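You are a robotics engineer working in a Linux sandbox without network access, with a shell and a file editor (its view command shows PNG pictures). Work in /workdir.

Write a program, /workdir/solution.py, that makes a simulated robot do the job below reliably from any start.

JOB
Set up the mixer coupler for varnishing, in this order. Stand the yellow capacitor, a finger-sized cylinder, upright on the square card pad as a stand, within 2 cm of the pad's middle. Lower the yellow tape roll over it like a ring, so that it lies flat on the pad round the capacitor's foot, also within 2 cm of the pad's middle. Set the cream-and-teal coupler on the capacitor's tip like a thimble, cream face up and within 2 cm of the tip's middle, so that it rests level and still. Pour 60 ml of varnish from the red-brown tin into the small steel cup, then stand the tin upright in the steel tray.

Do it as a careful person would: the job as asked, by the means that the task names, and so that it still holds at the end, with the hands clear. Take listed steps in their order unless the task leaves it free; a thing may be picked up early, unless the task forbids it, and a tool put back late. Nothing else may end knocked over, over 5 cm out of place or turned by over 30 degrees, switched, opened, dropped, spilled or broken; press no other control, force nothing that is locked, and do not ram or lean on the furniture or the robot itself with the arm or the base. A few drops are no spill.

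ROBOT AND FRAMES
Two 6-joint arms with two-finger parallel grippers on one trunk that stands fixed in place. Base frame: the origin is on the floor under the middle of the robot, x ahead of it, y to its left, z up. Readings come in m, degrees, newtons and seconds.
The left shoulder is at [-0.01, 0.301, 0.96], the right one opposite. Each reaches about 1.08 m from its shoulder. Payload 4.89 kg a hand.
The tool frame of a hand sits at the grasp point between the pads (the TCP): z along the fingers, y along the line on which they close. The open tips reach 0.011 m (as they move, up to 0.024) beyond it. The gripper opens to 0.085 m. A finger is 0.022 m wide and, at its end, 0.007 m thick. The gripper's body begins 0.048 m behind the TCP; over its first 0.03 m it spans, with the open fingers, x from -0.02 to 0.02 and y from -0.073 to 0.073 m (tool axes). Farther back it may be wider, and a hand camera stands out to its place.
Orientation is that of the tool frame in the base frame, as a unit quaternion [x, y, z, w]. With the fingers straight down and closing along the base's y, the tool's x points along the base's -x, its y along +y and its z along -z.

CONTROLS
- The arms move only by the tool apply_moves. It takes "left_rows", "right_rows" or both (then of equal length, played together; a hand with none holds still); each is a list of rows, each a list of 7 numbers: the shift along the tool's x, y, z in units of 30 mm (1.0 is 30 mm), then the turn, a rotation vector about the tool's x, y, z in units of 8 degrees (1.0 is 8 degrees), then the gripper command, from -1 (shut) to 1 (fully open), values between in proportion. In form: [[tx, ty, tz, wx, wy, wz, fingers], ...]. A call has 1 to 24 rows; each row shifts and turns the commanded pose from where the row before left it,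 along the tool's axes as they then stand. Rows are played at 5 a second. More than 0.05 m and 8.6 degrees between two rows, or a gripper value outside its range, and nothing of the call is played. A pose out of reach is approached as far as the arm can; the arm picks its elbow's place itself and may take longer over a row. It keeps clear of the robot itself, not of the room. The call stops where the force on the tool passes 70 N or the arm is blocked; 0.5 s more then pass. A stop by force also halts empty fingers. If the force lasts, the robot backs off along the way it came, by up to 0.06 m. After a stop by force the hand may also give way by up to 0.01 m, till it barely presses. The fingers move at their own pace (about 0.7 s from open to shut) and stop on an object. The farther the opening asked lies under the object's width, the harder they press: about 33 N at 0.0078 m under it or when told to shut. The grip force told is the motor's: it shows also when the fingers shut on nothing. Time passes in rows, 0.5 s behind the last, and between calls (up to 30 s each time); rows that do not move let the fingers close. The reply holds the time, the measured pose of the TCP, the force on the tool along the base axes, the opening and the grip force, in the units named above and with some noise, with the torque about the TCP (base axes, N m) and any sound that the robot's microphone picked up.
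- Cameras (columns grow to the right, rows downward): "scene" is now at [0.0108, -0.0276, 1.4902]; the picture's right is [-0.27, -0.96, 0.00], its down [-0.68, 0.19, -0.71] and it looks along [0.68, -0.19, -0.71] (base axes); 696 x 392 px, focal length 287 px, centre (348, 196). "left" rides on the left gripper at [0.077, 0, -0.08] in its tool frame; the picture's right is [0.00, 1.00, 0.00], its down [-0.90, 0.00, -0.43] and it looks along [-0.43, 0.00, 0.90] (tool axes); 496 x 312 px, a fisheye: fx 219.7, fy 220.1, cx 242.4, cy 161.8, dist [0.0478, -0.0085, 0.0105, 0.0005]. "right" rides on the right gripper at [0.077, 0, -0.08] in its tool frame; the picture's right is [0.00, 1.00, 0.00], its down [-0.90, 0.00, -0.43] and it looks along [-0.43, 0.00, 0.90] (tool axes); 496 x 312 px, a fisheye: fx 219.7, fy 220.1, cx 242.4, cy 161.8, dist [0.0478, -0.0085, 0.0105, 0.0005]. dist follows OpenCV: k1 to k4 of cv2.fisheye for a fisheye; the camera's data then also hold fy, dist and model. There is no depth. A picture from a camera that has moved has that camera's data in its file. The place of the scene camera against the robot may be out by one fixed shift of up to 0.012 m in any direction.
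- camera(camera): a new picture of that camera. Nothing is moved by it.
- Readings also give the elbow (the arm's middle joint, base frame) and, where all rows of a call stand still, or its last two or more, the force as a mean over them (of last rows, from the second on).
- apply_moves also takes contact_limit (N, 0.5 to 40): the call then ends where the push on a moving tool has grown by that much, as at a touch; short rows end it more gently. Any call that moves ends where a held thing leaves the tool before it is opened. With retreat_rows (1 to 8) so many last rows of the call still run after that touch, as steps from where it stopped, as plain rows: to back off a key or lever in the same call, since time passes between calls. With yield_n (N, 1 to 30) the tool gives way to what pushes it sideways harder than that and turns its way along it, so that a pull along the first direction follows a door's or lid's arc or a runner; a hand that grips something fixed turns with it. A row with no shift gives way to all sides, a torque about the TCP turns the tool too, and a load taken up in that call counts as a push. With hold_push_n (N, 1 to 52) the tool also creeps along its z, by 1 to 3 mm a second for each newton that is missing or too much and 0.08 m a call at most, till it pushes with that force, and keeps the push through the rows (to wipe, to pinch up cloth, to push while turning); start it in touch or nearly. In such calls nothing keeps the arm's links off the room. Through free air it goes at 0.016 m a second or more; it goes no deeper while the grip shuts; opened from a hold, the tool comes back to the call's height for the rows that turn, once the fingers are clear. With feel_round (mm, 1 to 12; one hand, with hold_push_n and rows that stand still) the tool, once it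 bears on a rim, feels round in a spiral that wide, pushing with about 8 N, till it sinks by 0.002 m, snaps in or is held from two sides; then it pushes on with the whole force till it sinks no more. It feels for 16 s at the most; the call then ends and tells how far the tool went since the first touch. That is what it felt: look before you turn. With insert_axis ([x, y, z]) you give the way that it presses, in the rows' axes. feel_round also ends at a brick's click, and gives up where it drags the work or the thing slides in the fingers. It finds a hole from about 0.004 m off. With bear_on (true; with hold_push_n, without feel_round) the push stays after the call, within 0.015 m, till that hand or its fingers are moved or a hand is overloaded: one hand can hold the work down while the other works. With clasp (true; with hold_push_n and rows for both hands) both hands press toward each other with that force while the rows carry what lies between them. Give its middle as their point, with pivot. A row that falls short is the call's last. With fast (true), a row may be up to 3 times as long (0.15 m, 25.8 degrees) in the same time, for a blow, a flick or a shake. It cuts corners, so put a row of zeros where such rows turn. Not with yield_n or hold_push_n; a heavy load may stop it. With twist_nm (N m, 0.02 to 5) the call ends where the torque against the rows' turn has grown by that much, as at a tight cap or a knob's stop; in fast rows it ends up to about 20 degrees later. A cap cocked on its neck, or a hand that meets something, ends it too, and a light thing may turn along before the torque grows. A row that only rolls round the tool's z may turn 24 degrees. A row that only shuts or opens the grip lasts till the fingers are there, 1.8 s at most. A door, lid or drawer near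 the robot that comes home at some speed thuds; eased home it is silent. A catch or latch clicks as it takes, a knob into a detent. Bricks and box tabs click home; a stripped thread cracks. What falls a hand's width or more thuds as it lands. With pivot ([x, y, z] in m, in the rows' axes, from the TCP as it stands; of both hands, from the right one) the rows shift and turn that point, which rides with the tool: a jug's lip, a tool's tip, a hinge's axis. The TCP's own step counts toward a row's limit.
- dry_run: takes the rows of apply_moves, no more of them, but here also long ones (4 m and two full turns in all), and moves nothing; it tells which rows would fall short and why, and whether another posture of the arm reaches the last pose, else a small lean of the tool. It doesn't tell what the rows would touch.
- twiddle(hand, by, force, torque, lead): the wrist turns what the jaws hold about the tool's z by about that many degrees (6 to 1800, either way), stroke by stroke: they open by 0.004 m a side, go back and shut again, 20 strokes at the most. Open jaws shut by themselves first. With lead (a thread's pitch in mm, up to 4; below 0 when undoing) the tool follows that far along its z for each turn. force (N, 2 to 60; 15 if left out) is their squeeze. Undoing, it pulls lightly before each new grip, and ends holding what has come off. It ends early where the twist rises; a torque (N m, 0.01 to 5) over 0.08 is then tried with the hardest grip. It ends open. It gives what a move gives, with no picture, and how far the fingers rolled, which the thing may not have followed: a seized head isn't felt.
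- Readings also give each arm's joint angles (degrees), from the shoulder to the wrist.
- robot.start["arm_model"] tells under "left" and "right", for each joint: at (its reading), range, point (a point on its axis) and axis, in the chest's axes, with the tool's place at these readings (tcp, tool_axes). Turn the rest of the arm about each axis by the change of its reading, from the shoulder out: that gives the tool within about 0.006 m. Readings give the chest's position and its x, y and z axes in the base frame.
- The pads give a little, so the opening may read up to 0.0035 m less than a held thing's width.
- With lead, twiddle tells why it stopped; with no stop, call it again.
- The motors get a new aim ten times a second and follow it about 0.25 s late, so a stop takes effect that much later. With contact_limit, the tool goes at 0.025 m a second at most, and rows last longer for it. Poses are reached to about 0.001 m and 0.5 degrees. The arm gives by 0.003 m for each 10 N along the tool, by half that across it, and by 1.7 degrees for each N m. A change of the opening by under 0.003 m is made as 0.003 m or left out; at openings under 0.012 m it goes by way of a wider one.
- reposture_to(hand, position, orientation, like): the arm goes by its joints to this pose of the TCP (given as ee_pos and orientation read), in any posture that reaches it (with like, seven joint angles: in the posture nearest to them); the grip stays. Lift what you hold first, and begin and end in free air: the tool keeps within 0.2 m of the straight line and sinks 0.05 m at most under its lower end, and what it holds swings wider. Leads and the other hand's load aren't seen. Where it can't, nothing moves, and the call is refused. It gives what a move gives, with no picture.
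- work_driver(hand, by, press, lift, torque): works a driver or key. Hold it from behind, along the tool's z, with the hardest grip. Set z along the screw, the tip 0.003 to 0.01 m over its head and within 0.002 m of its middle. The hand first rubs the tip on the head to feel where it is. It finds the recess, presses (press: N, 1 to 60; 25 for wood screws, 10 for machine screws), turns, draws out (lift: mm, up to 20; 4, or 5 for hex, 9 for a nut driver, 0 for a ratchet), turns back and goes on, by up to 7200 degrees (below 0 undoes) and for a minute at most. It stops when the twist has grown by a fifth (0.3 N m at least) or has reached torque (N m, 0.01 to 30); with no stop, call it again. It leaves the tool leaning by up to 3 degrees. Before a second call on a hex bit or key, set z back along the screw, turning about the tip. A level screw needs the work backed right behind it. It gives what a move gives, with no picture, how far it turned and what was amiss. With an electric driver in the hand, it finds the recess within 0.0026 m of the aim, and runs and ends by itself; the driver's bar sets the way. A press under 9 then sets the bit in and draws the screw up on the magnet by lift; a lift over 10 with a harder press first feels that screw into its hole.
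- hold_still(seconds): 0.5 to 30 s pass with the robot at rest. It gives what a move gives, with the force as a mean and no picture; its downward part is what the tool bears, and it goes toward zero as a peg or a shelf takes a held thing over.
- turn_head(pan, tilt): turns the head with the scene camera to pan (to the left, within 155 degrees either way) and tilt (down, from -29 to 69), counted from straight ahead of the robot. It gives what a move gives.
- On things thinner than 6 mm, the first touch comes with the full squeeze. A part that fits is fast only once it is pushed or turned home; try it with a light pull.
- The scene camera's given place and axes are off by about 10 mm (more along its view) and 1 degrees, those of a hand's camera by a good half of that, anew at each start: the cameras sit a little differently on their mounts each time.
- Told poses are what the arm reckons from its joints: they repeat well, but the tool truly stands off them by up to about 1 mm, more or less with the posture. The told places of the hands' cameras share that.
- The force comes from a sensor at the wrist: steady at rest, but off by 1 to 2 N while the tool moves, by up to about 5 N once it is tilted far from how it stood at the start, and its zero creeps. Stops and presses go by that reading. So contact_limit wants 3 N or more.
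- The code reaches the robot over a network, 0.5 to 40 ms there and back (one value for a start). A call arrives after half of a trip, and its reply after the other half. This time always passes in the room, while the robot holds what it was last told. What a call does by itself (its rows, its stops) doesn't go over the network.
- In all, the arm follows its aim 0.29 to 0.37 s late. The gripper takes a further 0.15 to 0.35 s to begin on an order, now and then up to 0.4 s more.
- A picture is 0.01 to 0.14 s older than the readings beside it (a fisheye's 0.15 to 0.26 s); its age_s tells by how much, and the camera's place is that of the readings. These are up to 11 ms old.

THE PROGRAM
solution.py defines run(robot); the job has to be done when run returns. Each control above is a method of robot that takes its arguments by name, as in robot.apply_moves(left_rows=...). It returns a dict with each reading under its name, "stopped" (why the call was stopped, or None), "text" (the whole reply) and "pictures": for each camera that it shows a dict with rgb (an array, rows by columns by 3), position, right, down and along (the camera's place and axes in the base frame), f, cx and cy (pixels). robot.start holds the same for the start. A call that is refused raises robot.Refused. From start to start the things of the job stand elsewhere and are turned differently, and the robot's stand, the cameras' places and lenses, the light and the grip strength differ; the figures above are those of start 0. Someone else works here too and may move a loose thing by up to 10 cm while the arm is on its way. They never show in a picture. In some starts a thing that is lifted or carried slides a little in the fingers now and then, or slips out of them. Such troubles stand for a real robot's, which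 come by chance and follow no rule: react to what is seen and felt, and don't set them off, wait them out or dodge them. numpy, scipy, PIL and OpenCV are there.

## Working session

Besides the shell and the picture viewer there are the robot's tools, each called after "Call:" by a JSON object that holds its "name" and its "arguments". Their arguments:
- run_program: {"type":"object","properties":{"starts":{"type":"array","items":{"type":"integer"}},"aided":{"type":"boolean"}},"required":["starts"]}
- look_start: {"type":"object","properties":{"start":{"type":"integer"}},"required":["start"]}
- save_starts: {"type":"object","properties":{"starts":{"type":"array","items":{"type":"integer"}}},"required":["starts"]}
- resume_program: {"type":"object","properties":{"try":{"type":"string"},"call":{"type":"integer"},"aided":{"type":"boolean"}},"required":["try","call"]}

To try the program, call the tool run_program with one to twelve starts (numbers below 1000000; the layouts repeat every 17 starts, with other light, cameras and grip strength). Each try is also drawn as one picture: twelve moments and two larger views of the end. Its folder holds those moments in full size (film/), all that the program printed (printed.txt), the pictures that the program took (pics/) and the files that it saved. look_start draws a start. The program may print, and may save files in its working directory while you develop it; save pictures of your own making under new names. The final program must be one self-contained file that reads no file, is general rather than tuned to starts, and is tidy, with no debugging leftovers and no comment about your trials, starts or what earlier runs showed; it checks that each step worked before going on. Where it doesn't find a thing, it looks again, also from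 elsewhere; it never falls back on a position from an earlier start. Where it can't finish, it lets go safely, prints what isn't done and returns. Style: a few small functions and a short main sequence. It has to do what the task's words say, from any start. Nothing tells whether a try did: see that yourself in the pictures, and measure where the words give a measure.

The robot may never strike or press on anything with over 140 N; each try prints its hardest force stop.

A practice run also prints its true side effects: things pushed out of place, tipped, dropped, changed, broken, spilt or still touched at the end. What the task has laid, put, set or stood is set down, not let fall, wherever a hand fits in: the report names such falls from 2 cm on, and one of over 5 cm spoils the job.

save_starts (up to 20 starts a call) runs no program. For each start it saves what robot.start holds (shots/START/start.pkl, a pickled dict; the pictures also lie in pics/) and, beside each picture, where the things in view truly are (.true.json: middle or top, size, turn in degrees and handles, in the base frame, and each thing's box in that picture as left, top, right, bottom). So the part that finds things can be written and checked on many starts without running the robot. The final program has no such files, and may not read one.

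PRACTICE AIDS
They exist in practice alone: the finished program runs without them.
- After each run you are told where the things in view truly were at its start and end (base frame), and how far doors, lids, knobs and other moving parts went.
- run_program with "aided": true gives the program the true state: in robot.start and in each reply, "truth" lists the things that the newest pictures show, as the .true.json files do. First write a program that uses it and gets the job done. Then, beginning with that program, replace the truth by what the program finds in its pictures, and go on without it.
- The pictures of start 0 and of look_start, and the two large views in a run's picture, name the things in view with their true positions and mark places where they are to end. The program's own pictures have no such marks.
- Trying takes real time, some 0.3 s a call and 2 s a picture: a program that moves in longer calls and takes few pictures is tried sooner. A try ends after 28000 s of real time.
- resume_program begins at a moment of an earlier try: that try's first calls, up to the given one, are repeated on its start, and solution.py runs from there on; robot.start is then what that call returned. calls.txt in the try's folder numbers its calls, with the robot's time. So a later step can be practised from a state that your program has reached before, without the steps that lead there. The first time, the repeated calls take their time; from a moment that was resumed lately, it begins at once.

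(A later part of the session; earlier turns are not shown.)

View /workdir/pics/h0.png

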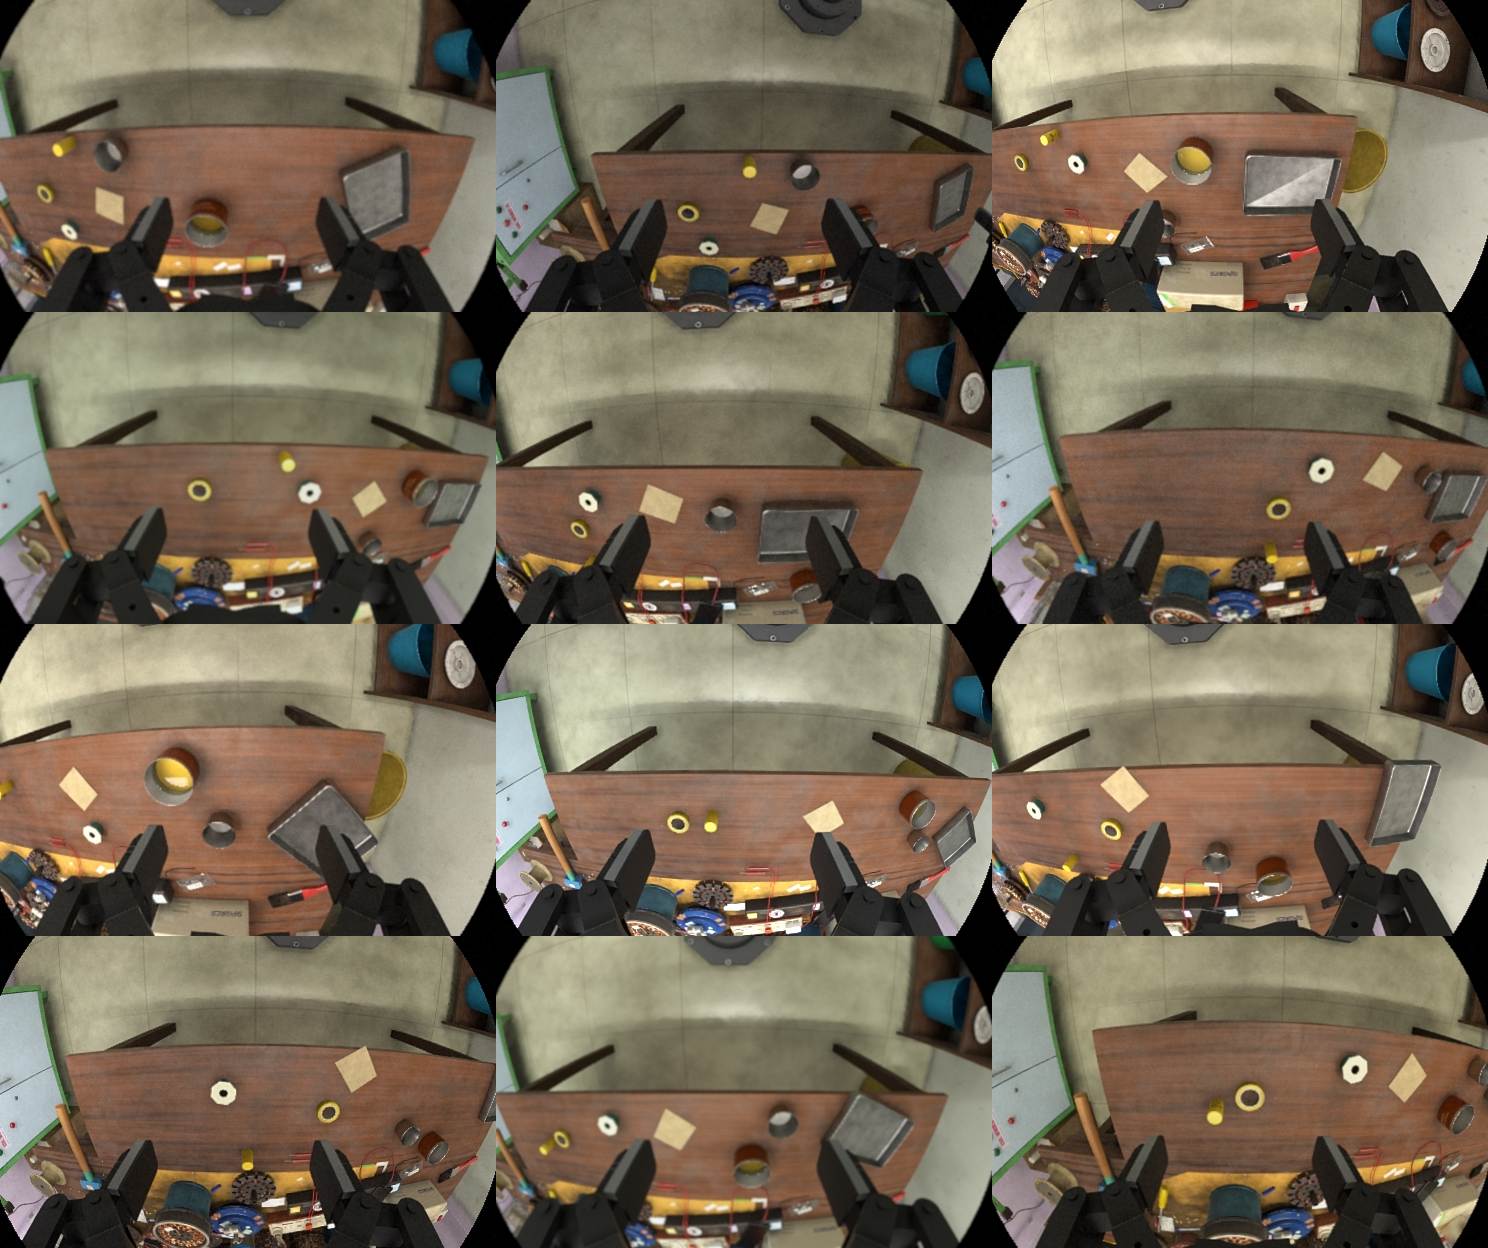

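View /workdir/pics/m1.png

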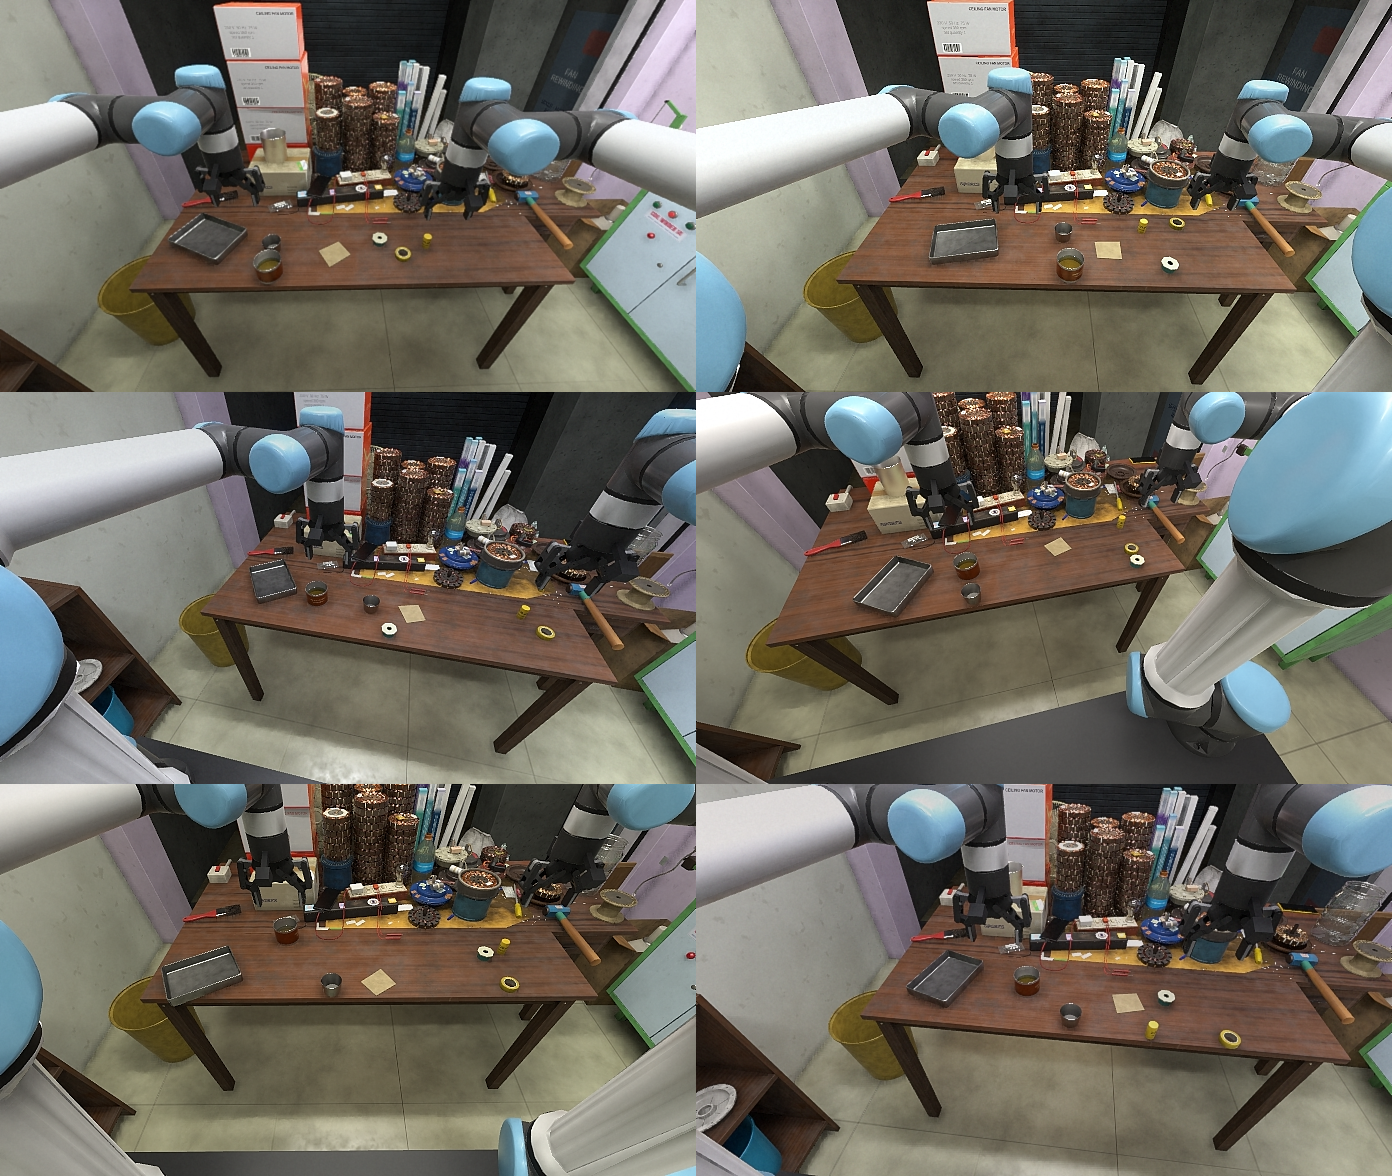

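```bash
cd /workdir; mkdir -p dev; cat > dev/base.py <<'E'
import numpy as np, cv2, pickle, time, os
from scipy.spatial.transform import Rotation as Rot

DOWN = np.array([[-1., 0, 0], [0, 1, 0], [0, 0, -1]])
def rz(a): return Rot.from_euler('z', a, degrees=True).as_matrix()
def rot(axis, a): return Rot.from_rotvec(np.array(axis, float)/np.linalg.norm(axis)*np.radians(a)).as_matrix()

class Arm:
    def __init__(s, robot, side, st):
        s.robot, s.side, s.st, s.grip = robot, side, st, 1.0
    def get(s, k): return np.array(s.st['r'][f'{s.side}_{k}'])
    @property
    def p(s): return s.get('ee_pos')
    @property
    def R(s): return Rot.from_quat(s.get('orientation')).as_matrix()
    def rows(s, way, step=0.04, turn=7.0):
        p, R, out = s.p, s.R, []
        for q, Q in way:
            q = np.array(q, float)
            w = Rot.from_matrix(R.T @ Q).as_rotvec()
            n = int(max(1, np.ceil(np.linalg.norm(q-p)/step), np.ceil(np.degrees(np.linalg.norm(w))/turn)))
            d = (q-p)/n
            for i in range(n):
                out.append([*(R.T @ d/0.03), *(np.degrees(w)/n/8), s.grip])
                R = R @ Rot.from_rotvec(w/n).as_matrix()
            p = q
        return [[float(v) for v in r] for r in out]
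    def play(s, rows, **kw):
        for i in range(0, len(rows), 24):
            s.st['r'] = r = s.robot.apply_moves(**{f'{s.side}_rows': rows[i:i+24]}, **kw)
            if r['stopped']:
                print('stopped', r['stopped']); break
        return r
    def go(s, p, R=None, step=0.04, turn=7.0, **kw):
        R = s.R if R is None else R
        r = s.play(s.rows([(p, R)], step, turn), **kw)
        return r
    def jaws(s, width, n=1):
        s.grip = float(np.clip(width/0.085*2-1, -1, 1))
        return s.play([[0,0,0,0,0,0,s.grip]]*n)
    def look(s):
        r = s.robot.camera(camera=s.side)
        return r['pictures'][s.side]
def truth(r, key):
    for t in (r['truth']['things'] if isinstance(r['truth'], dict) else r['truth']):
        if key in t['name']: return t
E
cat > dev/e1.py <<'E'
def run(robot):
    st = {'r': robot.start}
    print(os.getcwd(), os.listdir('.'), os.path.exists('/workdir/dev'))
    print(robot.start['truth'])
    print([m for m in dir(robot) if not m.startswith('_')])
    L, R = Arm(robot, 'left', st), Arm(robot, 'right', st)
    T = {k: np.array(truth(robot.start, k)['centre']) for k in ['capac','pad','tape','coupler','tin ','cup','tray'] if truth(robot.start, k)}
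    T['tin'] = np.array(truth(robot.start, 'varnish')['centre'])
    r = L.go([0.6,0.2,1.05], DOWN)
    print(r['text']); print(r.keys(), r['pictures'].keys())
    log = []
    for a, k, h in [(R,'capac',0.85),(R,'tape',0.82),(R,'coupler',0.83),(R,'pad',0.83),(R,'cup',0.85),(L,'tin',0.87),(L,'tray',0.9)]:
        if k == 'tin': R.go([0.55,-0.45,1.05], DOWN)
        a.go([*T[k][:2], 0.98], DOWN)
        t=time.time()
        r = a.go([T[k][0]-0.02, T[k][1], h], DOWN)
        print(k, a.p, time.time()-t, r['time'])
        t=time.time()
        log.append((k, a.look()))
        print(time.time()-t)
        Q = rot([0,1,0], -30) @ DOWN
        a.go([T[k][0]-0.07, T[k][1], h+0.01], Q)
        log.append((k, a.look()))
        a.go([*T[k][:2], 0.98], DOWN)
    r = robot.camera(camera='left'); print(r['text'], r.keys())
    pickle.dump(log, open('log.pkl','wb'))
E
cat dev/base.py dev/e1.py > solution.py
```

```text
(no output)
```

Call:
{"name": "run_program", "arguments": {"starts": [0], "aided": true}}

```text
start 0: the program ran to its end; ended at 52 s after 45 calls; force stops 0; side effects: none; picture: runs/002_start0/film.png
truly, at the start (base frame, m): 2.25 microfarad fan capacitor middle [0.61, -0.41, 0.786], turned 39.0 degrees; corrugated card pad middle [0.776, -0.351, 0.761], turned 131.0 degrees; insulating tape roll middle [0.746, -0.56, 0.769], turned -71.0 degrees; mixer coupler middle [0.863, -0.516, 0.773], turned 132.0 degrees; varnish tin middle [0.781, -0.103, 0.792], turned -75.0 degrees; steel oil cup middle [0.63, -0.288, 0.783], turned 37.0 degrees; steel parts tray middle [0.746, 0.281, 0.777], turned -66.0 degrees
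truly, at the end (base frame, m): 2.25 microfarad fan capacitor middle [0.61, -0.41, 0.786], turned 39.0 degrees; corrugated card pad middle [0.776, -0.351, 0.761], turned 131.0 degrees; insulating tape roll middle [0.746, -0.56, 0.769], turned -71.0 degrees; mixer coupler middle [0.863, -0.516, 0.773], turned 132.0 degrees; varnish tin middle [0.781, -0.103, 0.792], turned -75.0 degrees; steel oil cup middle [0.63, -0.288, 0.783], turned 37.0 degrees; steel parts tray middle [0.746, 0.281, 0.777], turned -66.0 degrees; spare black lead middle [0.935, 0.157, 0.762]; screw packet middle [0.975, 0.2, 0.768], turned -65.0 degrees; charging cable middle [0.956, 0.006, 0.789]; paint brush middle [1.02, 0.5, 0.768], turned -70.0 degrees; steel mixer jar middle [1.154, 0.228, 0.951], turned -90.0 degrees; mobile phone middle [1.05, 0.038, 0.814], turned -107.0 degrees; spares carton middle [1.152, 0.212, 0.825], turned -90.0 degrees
truly, parts that move: stator shaft slides from 0 (shut) to 10 (open) mm: 0 at the start, 0 to 0 on the way, 0 at the end; blue motor shaft turns from 0 (shut) to 360 (open) degrees: -0 at the start, -0 to -0 on the way, -0 at the end
 {'name': 'mixer coupler', 'centre': [0.863, -0.516, 0.773], 'size': [0.052, 0.052, 0.026], 'yaw': 132.0, 'tilt': 0, 'foot_top_z': [0.76, 0.786]}, {'name': 'varnish tin', 'centre': [0.781, -0.103, 0.792], 'size': [0.084, 0.084, 0.065], 'yaw': -75.0, 'tilt': 0, 'foot_top_z': [0.76, 0.825]}, {'name': 'steel oil cup', 'centre': [0.63, -0.288, 0.783], 'size': [0.064, 0.061, 0.045], 'yaw': 37.0, 'tilt': 0, 'foot_top_z': [0.76, 0.805]}, {'name': 'steel parts tray', 'centre': [0.746, 0.281, 0.777], 'size': [0.16, 0.22, 0.035], 'yaw': -66.0, 'tilt': 0, 'foot_top_z': [0.76, 0.795]}]
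['Refused', 'start']
time: 1.9
left_ee_pos: [0.6002, 0.2006, 1.05]
left_orientation: [0.001, 1.0, -0.002, 0.0]
left_contact_force: [-0.1, -1.0, -0.4]
left_wrist_torque: [0.15, -0.06, -0.01]
left_gripper_width: 0.0853
left_grip_force: 0.1
left_joint angles: [8.7, 11.5, 0.0, 91.0, 102.5, 89.8, 8.7]
left_elbow: [0.1421, 0.4002, 1.377]
right_ee_pos: [0.4719, -0.4278, 1.1256]
right_orientation: [0.0, 1.0, 0.0, 0.0]
right_contact_force: [0.5, 0.0, -0.8]
right_wrist_torque: [0.01, 0.06, -0.02]
right_gripper_width: 0.0853
right_grip_force: 0.0
right_joint angles: [-20.1, -14.0, 0.0, 104.7, 90.7, 90.0, -20.1]
right_elbow: [-0.0339, -0.3779, 1.3721]
left joints allow a turn about the tool's z of: [180.0, -160.0]
chest position: [0.0002, 0.0, 0.9599]
chest axes: [[1.0, 0.0001, 0.0], [-0.0001, 1.0, 0.0], [0.0, 0.0, 1.0]]
head pan, tilt: [-15.9, 44.8]
dict_keys(['stopped', 'text', 'time', 'left_ee_pos', 'left_orientation', 'left_contact_force', 'left_wrist_torque', 'left_gripper_width', 'left_grip_force', 'left_joint angles', 'left_elbow', 'right_ee_pos', 'right_orientation', 'right_contact_force', 'right_wrist_torque', 'right_gripper_width', 'right_grip_force', 'right_joint angles', 'right_elbow', "left joints allow a turn about the tool's z of", 'chest position', 'chest axes', 'head pan, tilt', 'truth', 'pictures']) dict_keys([])
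capac [ 0.5902 -0.4098  0.8498] 0.9924910068511963 5.2
1.3658249378204346
tape [ 0.7262 -0.5599  0.8203] 1.3872175216674805 12.2
0.8910567760467529
coupler [ 0.8435 -0.5174  0.8295] 1.0651404857635498 18.8
0.9165656566619873
pad [ 0.756  -0.3515  0.8302] 1.455617904663086 25.2
1.472902536392212
cup [ 0.61   -0.2872  0.851 ] 1.4271876811981201 31.6
1.006951093673706
tin [ 0.7613 -0.1023  0.87  ] 1.032003402709961 40.7
0.9896979331970215
tray [0.7257 0.2809 0.8993] 1.4322502613067627 48.3
0.8603770732879639
taken dict_keys(['stopped', 'text', 'taken', 'truth', 'pictures'])
```

```bash
cd /workdir; ls -R runs/002_start0 | head -80; head -c 600 runs/002_start0/printed.txt; cat runs/002_start0/calls.txt | head -8
cat > dev/mont.py <<'E'
import sys, numpy as np
from PIL import Image
def mont(ims, cols, out, scale=1):
    ims=[np.array(i) for i in ims]
    h=max(i.shape[0] for i in ims); w=max(i.shape[1] for i in ims)
    rows=(len(ims)+cols-1)//cols
    M=np.zeros((rows*h,cols*w,3),np.uint8)
    for k,i in enumerate(ims):
        if i.ndim==2: i=np.dstack([i]*3)
        M[k//cols*h:k//cols*h+i.shape[0],k%cols*w:k%cols*w+i.shape[1]]=i[...,:3]
    im=Image.fromarray(M)
    if scale!=1: im=im.resize((int(im.width*scale),int(im.height*scale)),Image.LANCZOS)
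    im.save(out)
E
python3 -c "
import pickle,sys,glob; sys.path.insert(0,'dev')
from mont import mont
log=pickle.load(open(glob.glob('runs/002_start0/**/log.pkl',recursive=True)[0],'rb'))
mont([p['rgb'][20:260,120:370] for k,p in log[:8]],4,'pics/a.png',1.8)
mont([p['rgb'][0:300,90:400] for k,p in log[8:]],3,'pics/b.png',1.8)
"
```

```text
runs/002_start0:
calls.txt
film
film.png
log.pkl
pics
printed.txt
solution.py

runs/002_start0/film:
00_0s.png
01_5s.png
02_11s.png
03_11s.png
04_16s.png
05_22s.png
06_29s.png
07_35s.png
08_41s.png
09_41s.png
10_47s.png
11_52s.png

runs/002_start0/pics:
000_left.json
000_left.png
000_right.json
000_right.png
000_scene.json
000_scene.png
005_right.json
005_right.png
007_right.json
007_right.png
012_right.json
012_right.png
014_right.json
014_right.png
019_right.json
019_right.png
021_right.json
021_right.png
026_right.json
026_right.png
028_right.json
028_right.png
033_right.json
033_right.png
035_right.json
035_right.png
042_left.json
042_left.png
044_left.json
044_left.png
049_left.json
049_left.png
051_left.json
051_left.png
053_left.json
053_left.png
/workdir/runs/002_start0 ['.link', 'solution.py', 'printed.txt', 'pics'] True
[{'name': '2.25 microfarad fan capacitor', 'centre': [0.61, -0.41, 0.786], 'size': [0.027, 0.027, 0.052], 'yaw': 39.0, 'tilt': 0, 'foot_top_z': [0.76, 0.812]}, {'name': 'corrugated card pad', 'centre': [0.776, -0.351, 0.761], 'size': [0.11, 0.111, 0.003], 'yaw': 131.0, 'tilt': 0, 'foot_top_z': [0.76, 0.763]}, {'name': 'insulating tape roll', 'centre': [0.746, -0.56, 0.769], 'size': [0.053, 0.05, 0.018], 'yaw': -71.0, 'tilt': 0, 'foot_top_z': [0.76, 0.778]}, {'name': 'mixer coupler', 'centre': [0.863, -0.516, 0.773], 1 1.9 s apply_moves
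2 3.7 s apply_moves
3 5.2 s apply_moves
4 5.2 s camera
5 6.9 s apply_moves
6 6.9 s camera
7 8.5 s apply_moves
8 10.5 s apply_moves
```

View /workdir/pics/a.png

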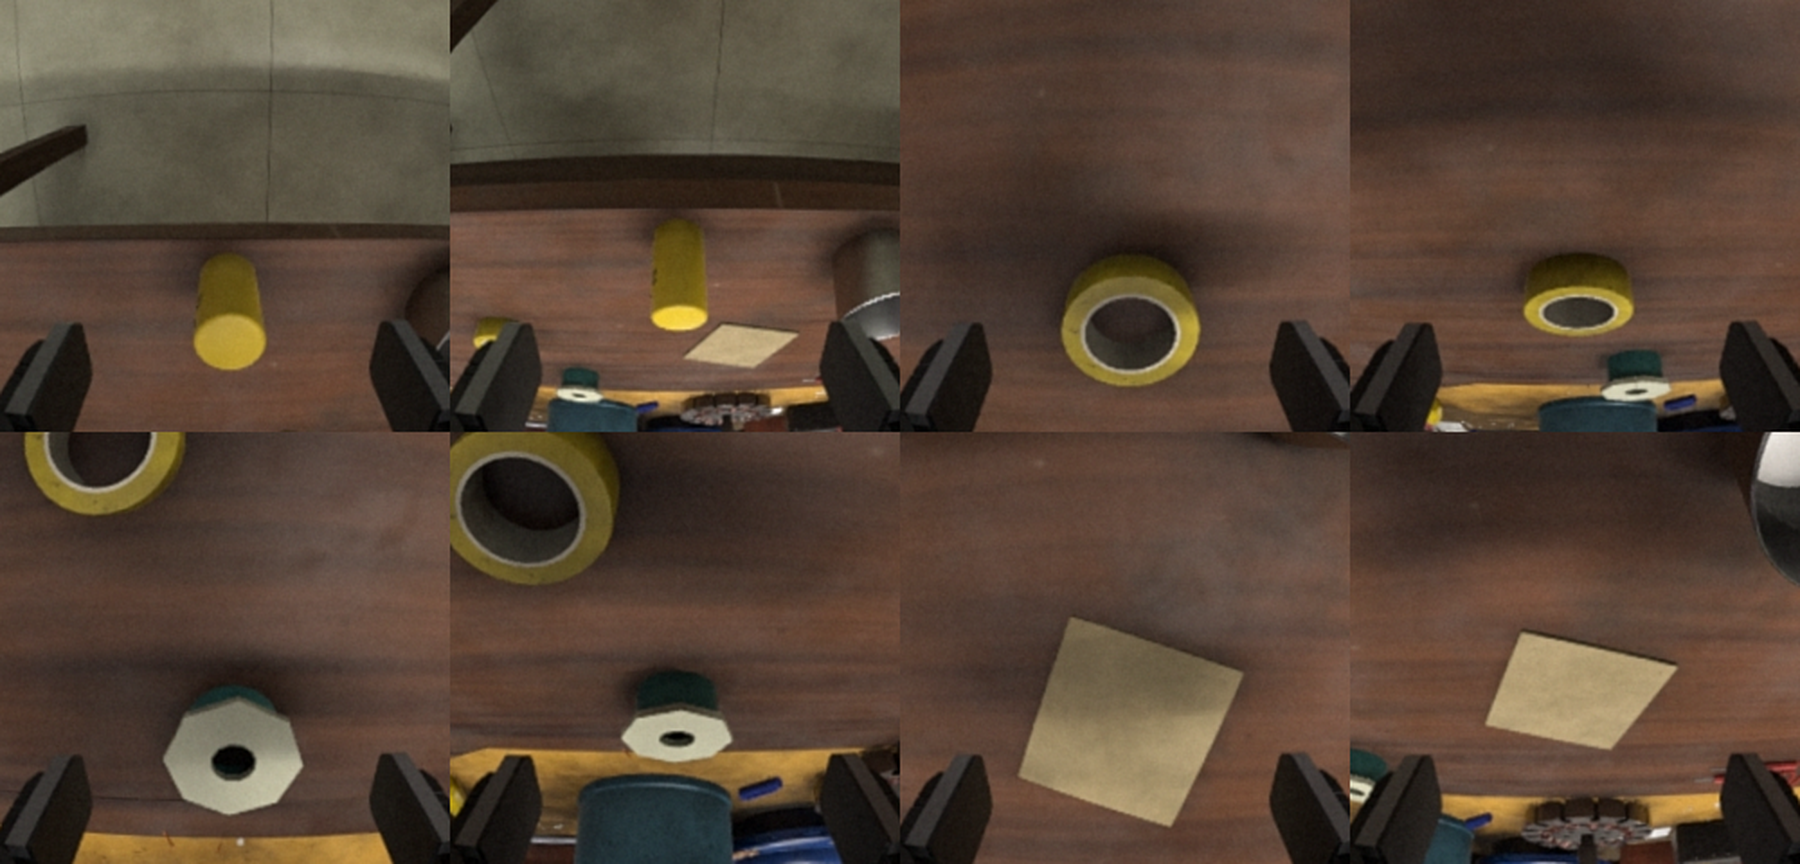

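View /workdir/pics/b.png

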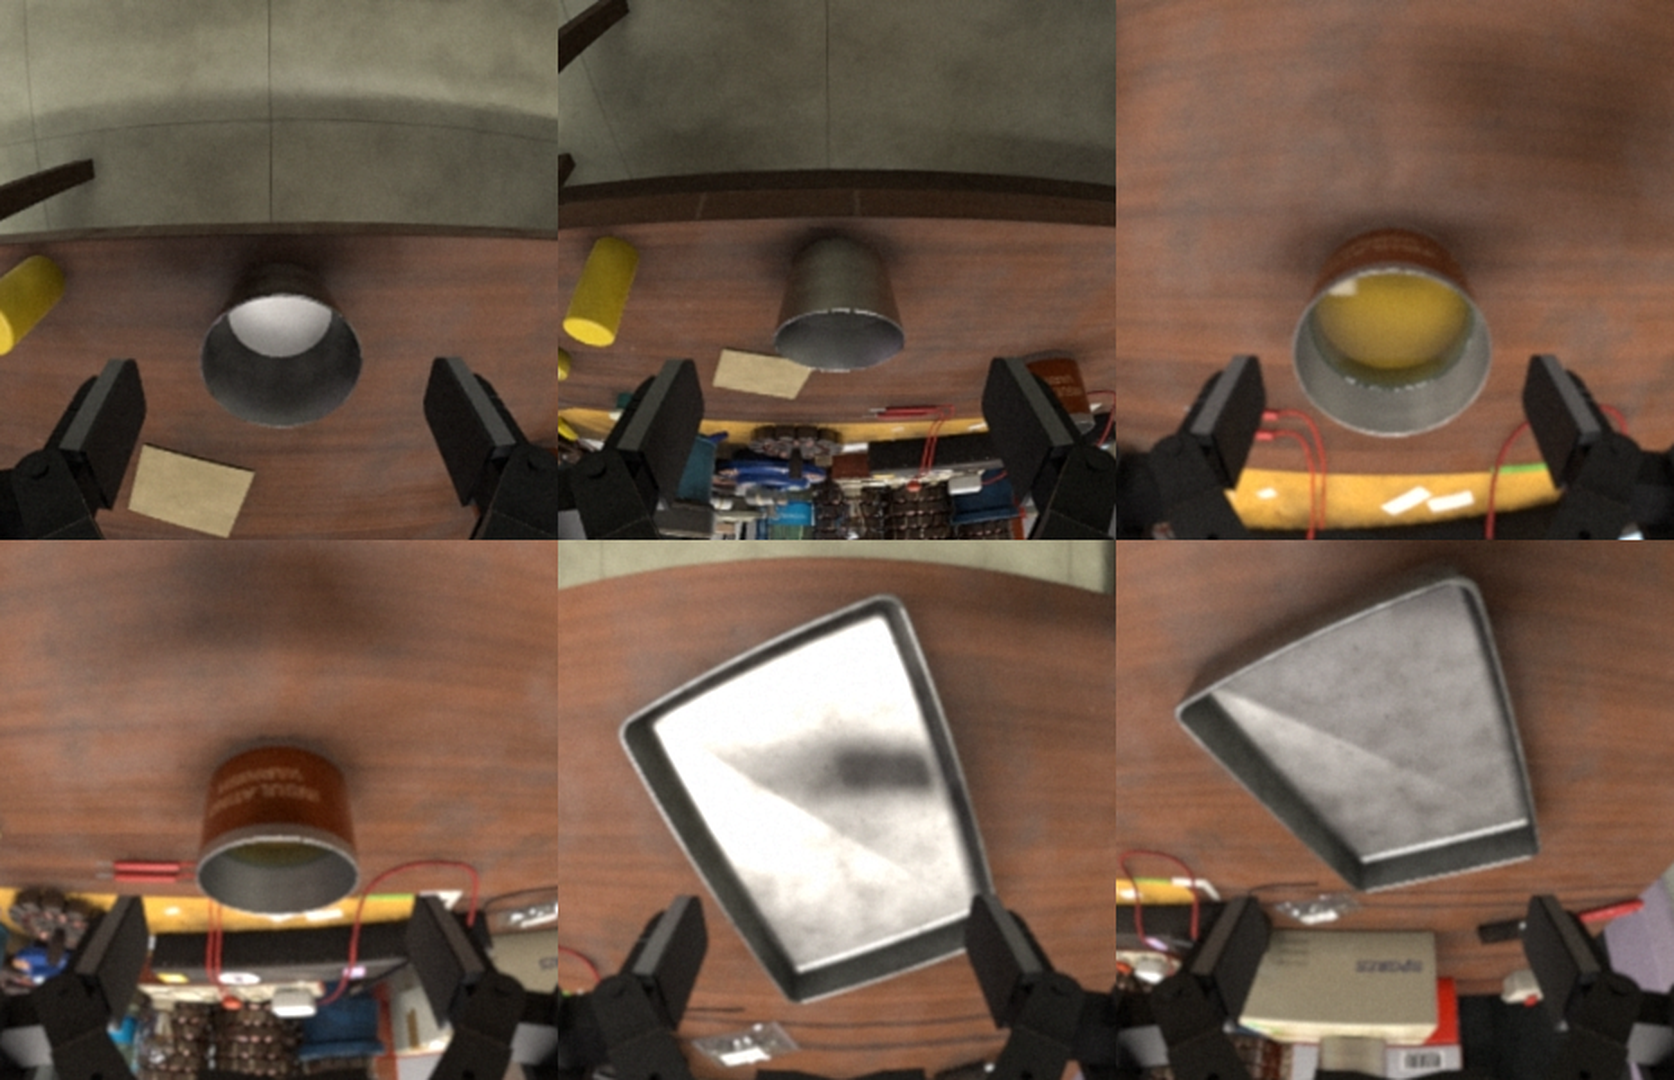

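```bash
cd /workdir; cat > dev/cam.py <<'E'
import numpy as np, cv2
def project(c, P):
    d = np.asarray(P, float) - c['position']
    x, y, z = d @ c['right'], d @ c['down'], d @ c['along']
    if 'dist' in c:
        r = np.hypot(x, y) + 1e-12
        t = np.arctan2(r, z); k = c['dist']
        s = t*(1 + k[0]*t**2 + k[1]*t**4 + k[2]*t**6 + k[3]*t**8)/r
        return np.stack([c['cx'] + c['f']*x*s, c['cy'] + c['fy']*y*s], -1)
    z = np.maximum(z, 1e-6)
    return np.stack([c['cx'] + c['f']*x/z, c['cy'] + c['f']*y/z], -1)
def rays(c, uv):
    uv = np.asarray(uv, float)
    x, y = (uv[...,0]-c['cx'])/c['f'], (uv[...,1]-c['cy'])/c.get('fy', c['f'])
    z = np.ones_like(x)
    if 'dist' in c:
        r = np.hypot(x, y)+1e-12; t = r.copy(); k = c['dist']
        for _ in range(8):
            t = r/(1 + k[0]*t**2 + k[1]*t**4 + k[2]*t**6 + k[3]*t**8)
        x, y, z = x/r*np.sin(t), y/r*np.sin(t), np.cos(t)
    return x[...,None]*c['right'] + y[...,None]*c['down'] + z[...,None]*c['along']
def onplane(c, uv, z):
    d = rays(c, uv)
    return c['position'] + d*((z-c['position'][2])/d[...,2])[...,None]
def ortho(c, ctr, z, half, res):
    g = np.arange(-half, half+res/2, res)
    X, Y = np.meshgrid(ctr[0]+g, ctr[1]+g, indexing='ij')
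    uv = project(c, np.stack([X, Y, np.full_like(X, z)], -1)).astype(np.float32)
    return cv2.remap(c['rgb'], uv[...,0], uv[...,1], cv2.INTER_CUBIC)
E
python3 -c "
import pickle,sys,glob; sys.path.insert(0,'dev')
from mont import mont
from cam import *
log=pickle.load(open('runs/002_start0/log.pkl','rb'))
T={'capac':([0.61,-0.41],.812),'tape':([.746,-.56],.778),'coupler':([.863,-.516],.786),'pad':([.776,-.351],.763),'cup':([.63,-.288],.805),'tin':([.781,-.103],.825)}
out=[]
for k,p in log[:12]:
    im=ortho(p,*T[k],0.05,0.00025)
    for i in range(0,401,40):
        im[i,::4]=255; im[::4,i]=255
    out.append(im)
mont(out,4,'pics/a.png',1)
"
```

```text
(no output)
```

View /workdir/pics/a.png

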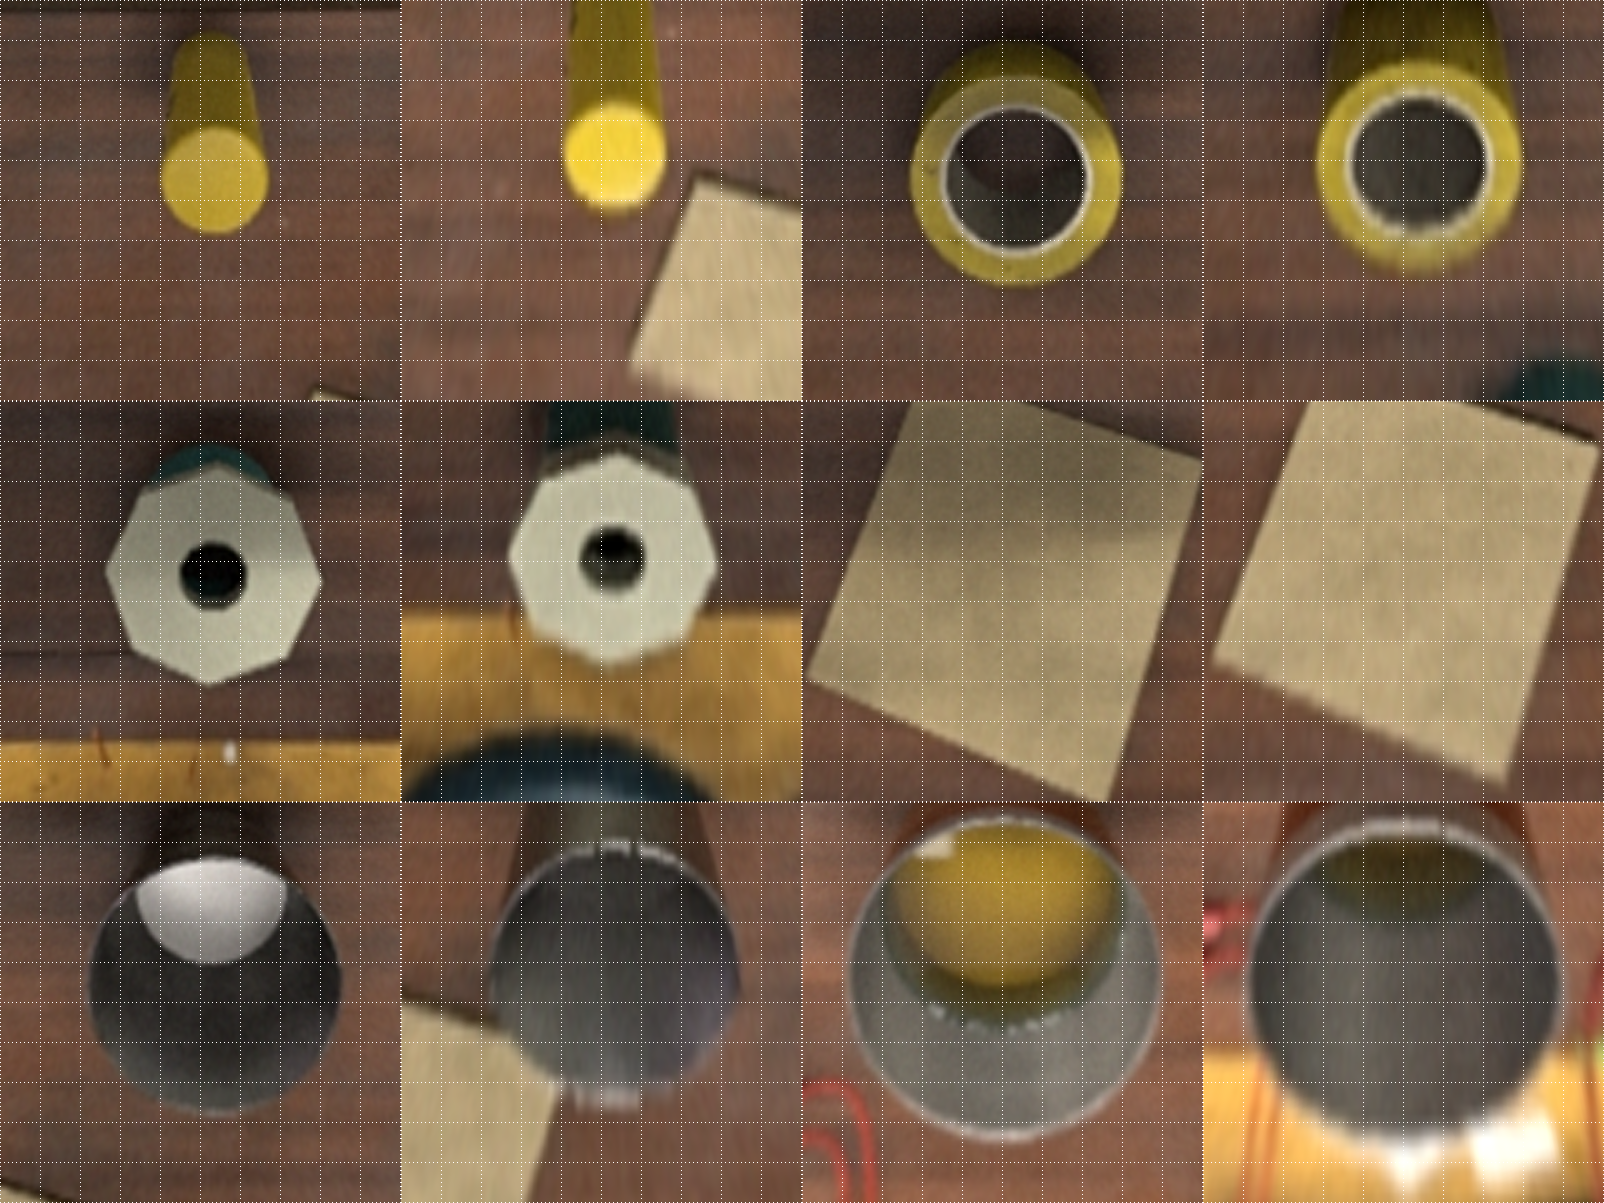

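```bash
cd /workdir; cat > dev/e2.py <<'E'
def run(robot):
    st = {'r': robot.start}
    L, R = Arm(robot, 'left', st), Arm(robot, 'right', st)
    T = {k: np.array(truth(robot.start, k)['centre']) for k in ['capac','pad','tape','coupler','varnish','cup','tray']}
    log = []
    def show(k):
        r = robot.camera(camera='right'); log.append((k, r['pictures']['right']))
        print(k, R.p, R.get('gripper_width'), R.get('grip_force'), R.get('contact_force'), [(t['name'][:16], t['centre'], t.get('tilt'), t.get('foot_top_z')) for t in r['truth'] if any(w in t['name'] for w in ['capac','pad','tape','coupler'])])
    L.go([0.5,0.2,1.05], DOWN)
    pad = T['pad']
    for k, zg, zp, yaw in [('capac',0.80,0.803,0),('tape',0.783,0.786,0),('coupler',0.79,0.825,132-135+22.5)]:
        Q = rz(yaw) @ DOWN
        R.go([*T[k][:2], 0.9], Q)
        R.go([*T[k][:2], zg], Q, contact_limit=6)
        show(k+' open')
        R.jaws(0)
        show(k+' shut')
        R.go([*T[k][:2], 0.9], Q)
        r = robot.hold_still(seconds=2); st['r']=r; print(r['right_contact_force'], r['right_wrist_torque'])
        if k == 'coupler':
            R.go([0.7,-0.15,1.0], Q)
            Q2 = rot([1,0,0], 70) @ DOWN
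            R.go([0.7,-0.1,1.0], Q2)
            L.go([0.68,0.03,1.0], rot([1,0,0], -80) @ DOWN)
            log.append(('under', L.look()))
            L.go([0.73,0.0,1.0], rot([1,0,0], -80) @ DOWN)
            log.append(('under', L.look()))
            L.go([0.5,0.2,1.05], DOWN)
        R.go([*pad[:2], 0.9], Q)
        show(k+' over')
        R.go([*pad[:2], 0.86], Q)
        r = R.go([*pad[:2], zp-0.006], Q, step=0.004, contact_limit=4)
        show(k+' down')
        R.jaws(0.085)
        R.go([*pad[:2], 0.9], Q)
        show(k+' left')
    R.go([pad[0]-0.09,pad[1], 0.83], rot([0,1,0], -50) @ DOWN)
    show('side')
    pickle.dump(log, open('log.pkl','wb'))
E
cat dev/base.py dev/e2.py > solution.py
```

```text
(no output)
```

Call:
{"name": "run_program", "arguments": {"starts": [0], "aided": true}}

```text
start 0: the program ran to its end; ended at 89 s after 55 calls; force stops 0; side effects: none; picture: runs/003_start0/film.png
truly, at the start (base frame, m): 2.25 microfarad fan capacitor middle [0.61, -0.41, 0.786], turned 39.0 degrees; corrugated card pad middle [0.776, -0.351, 0.761], turned 131.0 degrees; insulating tape roll middle [0.746, -0.56, 0.769], turned -71.0 degrees; mixer coupler middle [0.863, -0.516, 0.773], turned 132.0 degrees; varnish tin middle [0.781, -0.103, 0.792], turned -75.0 degrees; steel oil cup middle [0.63, -0.288, 0.783], turned 37.0 degrees; steel parts tray middle [0.746, 0.281, 0.777], turned -66.0 degrees
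truly, at the end (base frame, m): 2.25 microfarad fan capacitor middle [0.776, -0.351, 0.789], turned 39.0 degrees; corrugated card pad middle [0.776, -0.351, 0.761], turned 131.0 degrees; insulating tape roll middle [0.777, -0.35, 0.772], turned -72.0 degrees; mixer coupler middle [0.776, -0.351, 0.828], turned 132.0 degrees; varnish tin middle [0.781, -0.103, 0.792], turned -75.0 degrees; steel oil cup middle [0.63, -0.288, 0.783], turned 37.0 degrees; steel parts tray middle [0.746, 0.281, 0.777], turned -66.0 degrees; test probe middle [0.868, -0.216, 0.763], turned 0.0 degrees; test probe middle [0.888, -0.223, 0.763], turned 0.0 degrees; stator shaft middle [0.984, -0.34, 0.806], slid to 0.0 (shut 0.0, open 0.01); half-stripped stator middle [0.984, -0.34, 0.772], turned -82.0 degrees; marker cap middle [0.991, -0.448, 0.766], turned -135.0 degrees; test lead middle [0.988, -0.16, 0.788]; test lead middle [0.998, -0.169, 0.79]; repair ticket middle [1.068, -0.276, 0.761], its own corners [[1.045, -0.242, 0.76], [1.053, -0.314, 0.76], [1.091, -0.31, 0.76], [1.083, -0.238, 0.76]], 100% lying open; blue pipe stand middle [1.038, -0.535, 0.807], turned -90.0 degrees
truly, parts that move: stator shaft slides from 0 (shut) to 10 (open) mm: 0 at the start, 0 to 0 on the way, 0 at the end; blue motor shaft turns from 0 (shut) to 360 (open) degrees: -0 at the start, -0 to -0 on the way, -0 at the end
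pler', [0.863, -0.516, 0.773], 0, [0.76, 0.786])]
tape left [ 0.7759 -0.3521  0.8999] 0.0853 0.0 [-0.1  0.  -0.8] [('2.25 microfarad ', [0.776, -0.351, 0.789], 0, [0.763, 0.815]), ('corrugated card ', [0.776, -0.351, 0.761], 0, [0.76, 0.763]), ('insulating tape ', [0.777, -0.35, 0.772], 0, [0.763, 0.781]), ('mixer coupler', [0.863, -0.516, 0.773], 0, [0.76, 0.786])]
coupler open [ 0.8629 -0.5159  0.7899] 0.0853 0.1 [0.1 0.  0.4] [('2.25 microfarad ', [0.776, -0.351, 0.789], 0, [0.763, 0.815]), ('corrugated card ', [0.776, -0.351, 0.761], 0, [0.76, 0.763]), ('insulating tape ', [0.777, -0.35, 0.772], 0, [0.763, 0.781]), ('mixer coupler', [0.863, -0.516, 0.773], 0, [0.76, 0.786])]
coupler shut [ 0.8629 -0.5158  0.7901] 0.0476 32.4 [0.3 0.1 0.3] [('2.25 microfarad ', [0.776, -0.351, 0.789], 0, [0.763, 0.815]), ('corrugated card ', [0.776, -0.351, 0.761], 0, [0.76, 0.763]), ('insulating tape ', [0.777, -0.35, 0.772], 0, [0.763, 0.781]), ('mixer coupler', [0.863, -0.516, 0.773], 0, [0.76, 0.786])]
[0.0, 0.5, -0.7] [-0.06, 0.0, -0.01]
coupler over [ 0.7764 -0.3504  0.8997] 0.0476 33.0 [-0.5  0.4 -0.4] [('2.25 microfarad ', [0.776, -0.351, 0.789], 0, [0.763, 0.815]), ('corrugated card ', [0.776, -0.351, 0.761], 0, [0.76, 0.763]), ('insulating tape ', [0.777, -0.35, 0.772], 0, [0.763, 0.781]), ('mixer coupler', [0.777, -0.35, 0.878], 0, [0.865, 0.891])]
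stopped stopped in row 5 (right hand): the force on the tool changed by as much as was asked; the commanded pose now lies on the row's line, as far along as the tool got
coupler down [ 0.776  -0.3512  0.8494] 0.0476 33.1 [-0.4 -0.6  1. ] [('2.25 microfarad ', [0.776, -0.351, 0.789], 0, [0.763, 0.815]), ('corrugated card ', [0.776, -0.351, 0.761], 0, [0.76, 0.763]), ('insulating tape ', [0.777, -0.35, 0.772], 0, [0.763, 0.781]), ('mixer coupler', [0.776, -0.351, 0.828], 0, [0.815, 0.841])]
coupler left [ 0.7763 -0.3511  0.8996] 0.0853 0.0 [-0.1 -0.2 -0.5] [('2.25 microfarad ', [0.776, -0.351, 0.789], 0, [0.763, 0.815]), ('corrugated card ', [0.776, -0.351, 0.761], 0, [0.76, 0.763]), ('insulating tape ', [0.777, -0.35, 0.772], 0, [0.763, 0.781]), ('mixer coupler', [0.776, -0.351, 0.828], 0, [0.815, 0.841])]
side [ 0.6855 -0.3511  0.8306] 0.0853 0.1 [ 1.2  1.2 -3.8] [('2.25 microfarad ', [0.776, -0.351, 0.789], 0, [0.763, 0.815]), ('corrugated card ', [0.776, -0.351, 0.761], 0, [0.76, 0.763]), ('insulating tape ', [0.777, -0.35, 0.772], 0, [0.763, 0.781]), ('mixer coupler', [0.776, -0.351, 0.828], 0, [0.815, 0.841])]
```

```bash
cd /workdir; cut -c1-110 runs/003_start0/printed.txt; python3 -c "
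import pickle,sys,glob; sys.path.insert(0,'dev')
from mont import mont
log=pickle.load(open('runs/003_start0/log.pkl','rb'))
print([k for k,p in log])
mont([p['rgb'][50:312,110:380] for k,p in log],6,'pics/a.png',1.2)
"
```

```text
capac open [ 0.61   -0.4103  0.7994] 0.0853 0.1 [-0.1 -0.6  0. ] [('2.25 microfarad ', [0.61, -0.41, 0.786], 0
capac shut [ 0.61   -0.4104  0.7995] 0.0268 32.9 [ 0.4 -0.2  0.4] [('2.25 microfarad ', [0.61, -0.41, 0.786], 
[-0.3, 0.2, -1.2] [-0.03, -0.03, -0.01]
capac over [ 0.7762 -0.3511  0.9005] 0.0268 33.3 [-0.1  0.1 -0.5] [('2.25 microfarad ', [0.776, -0.351, 0.887]
stopped stopped in row 16 (right hand): the force on the tool changed by as much as was asked; the commanded p
capac down [ 0.776  -0.351   0.8024] 0.0268 32.7 [ 0.5 -0.5  0.2] [('2.25 microfarad ', [0.776, -0.351, 0.789]
capac left [ 0.7757 -0.3502  0.8994] 0.0848 0.1 [ 0.1  0.2 -0.5] [('2.25 microfarad ', [0.776, -0.351, 0.789],
tape open [ 0.7454 -0.5609  0.7826] 0.0848 0.0 [0.  0.5 0.3] [('2.25 microfarad ', [0.776, -0.351, 0.789], 0, 
tape shut [ 0.7454 -0.5609  0.7826] 0.0504 32.0 [0.2 0.2 0.4] [('2.25 microfarad ', [0.776, -0.351, 0.789], 0,
[0.5, 0.3, -0.5] [-0.03, 0.07, -0.01]
tape over [ 0.7757 -0.3516  0.9003] 0.0504 31.3 [ 0.  -0.7 -0.1] [('2.25 microfarad ', [0.776, -0.351, 0.789],
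stopped stopped in row 20 (right hand): the force on the tool changed by as much as was asked; the commanded p
tape down [ 0.7763 -0.3499  0.7855] 0.0504 31.9 [0.2 0.  0.3] [('2.25 microfarad ', [0.776, -0.351, 0.789], 0,
tape left [ 0.7759 -0.3521  0.8999] 0.0853 0.0 [-0.1  0.  -0.8] [('2.25 microfarad ', [0.776, -0.351, 0.789], 
coupler open [ 0.8629 -0.5159  0.7899] 0.0853 0.1 [0.1 0.  0.4] [('2.25 microfarad ', [0.776, -0.351, 0.789], 
coupler shut [ 0.8629 -0.5158  0.7901] 0.0476 32.4 [0.3 0.1 0.3] [('2.25 microfarad ', [0.776, -0.351, 0.789],
[0.0, 0.5, -0.7] [-0.06, 0.0, -0.01]
coupler over [ 0.7764 -0.3504  0.8997] 0.0476 33.0 [-0.5  0.4 -0.4] [('2.25 microfarad ', [0.776, -0.351, 0.78
stopped stopped in row 5 (right hand): the force on the tool changed by as much as was asked; the commanded po
coupler down [ 0.776  -0.3512  0.8494] 0.0476 33.1 [-0.4 -0.6  1. ] [('2.25 microfarad ', [0.776, -0.351, 0.78
coupler left [ 0.7763 -0.3511  0.8996] 0.0853 0.0 [-0.1 -0.2 -0.5] [('2.25 microfarad ', [0.776, -0.351, 0.789
side [ 0.6855 -0.3511  0.8306] 0.0853 0.1 [ 1.2  1.2 -3.8] [('2.25 microfarad ', [0.776, -0.351, 0.789], 0, [0
['capac open', 'capac shut', 'capac over', 'capac down', 'capac left', 'tape open', 'tape shut', 'tape over', 'tape down', 'tape left', 'coupler open', 'coupler shut', 'under', 'under', 'coupler over', 'coupler down', 'coupler left', 'side']
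```

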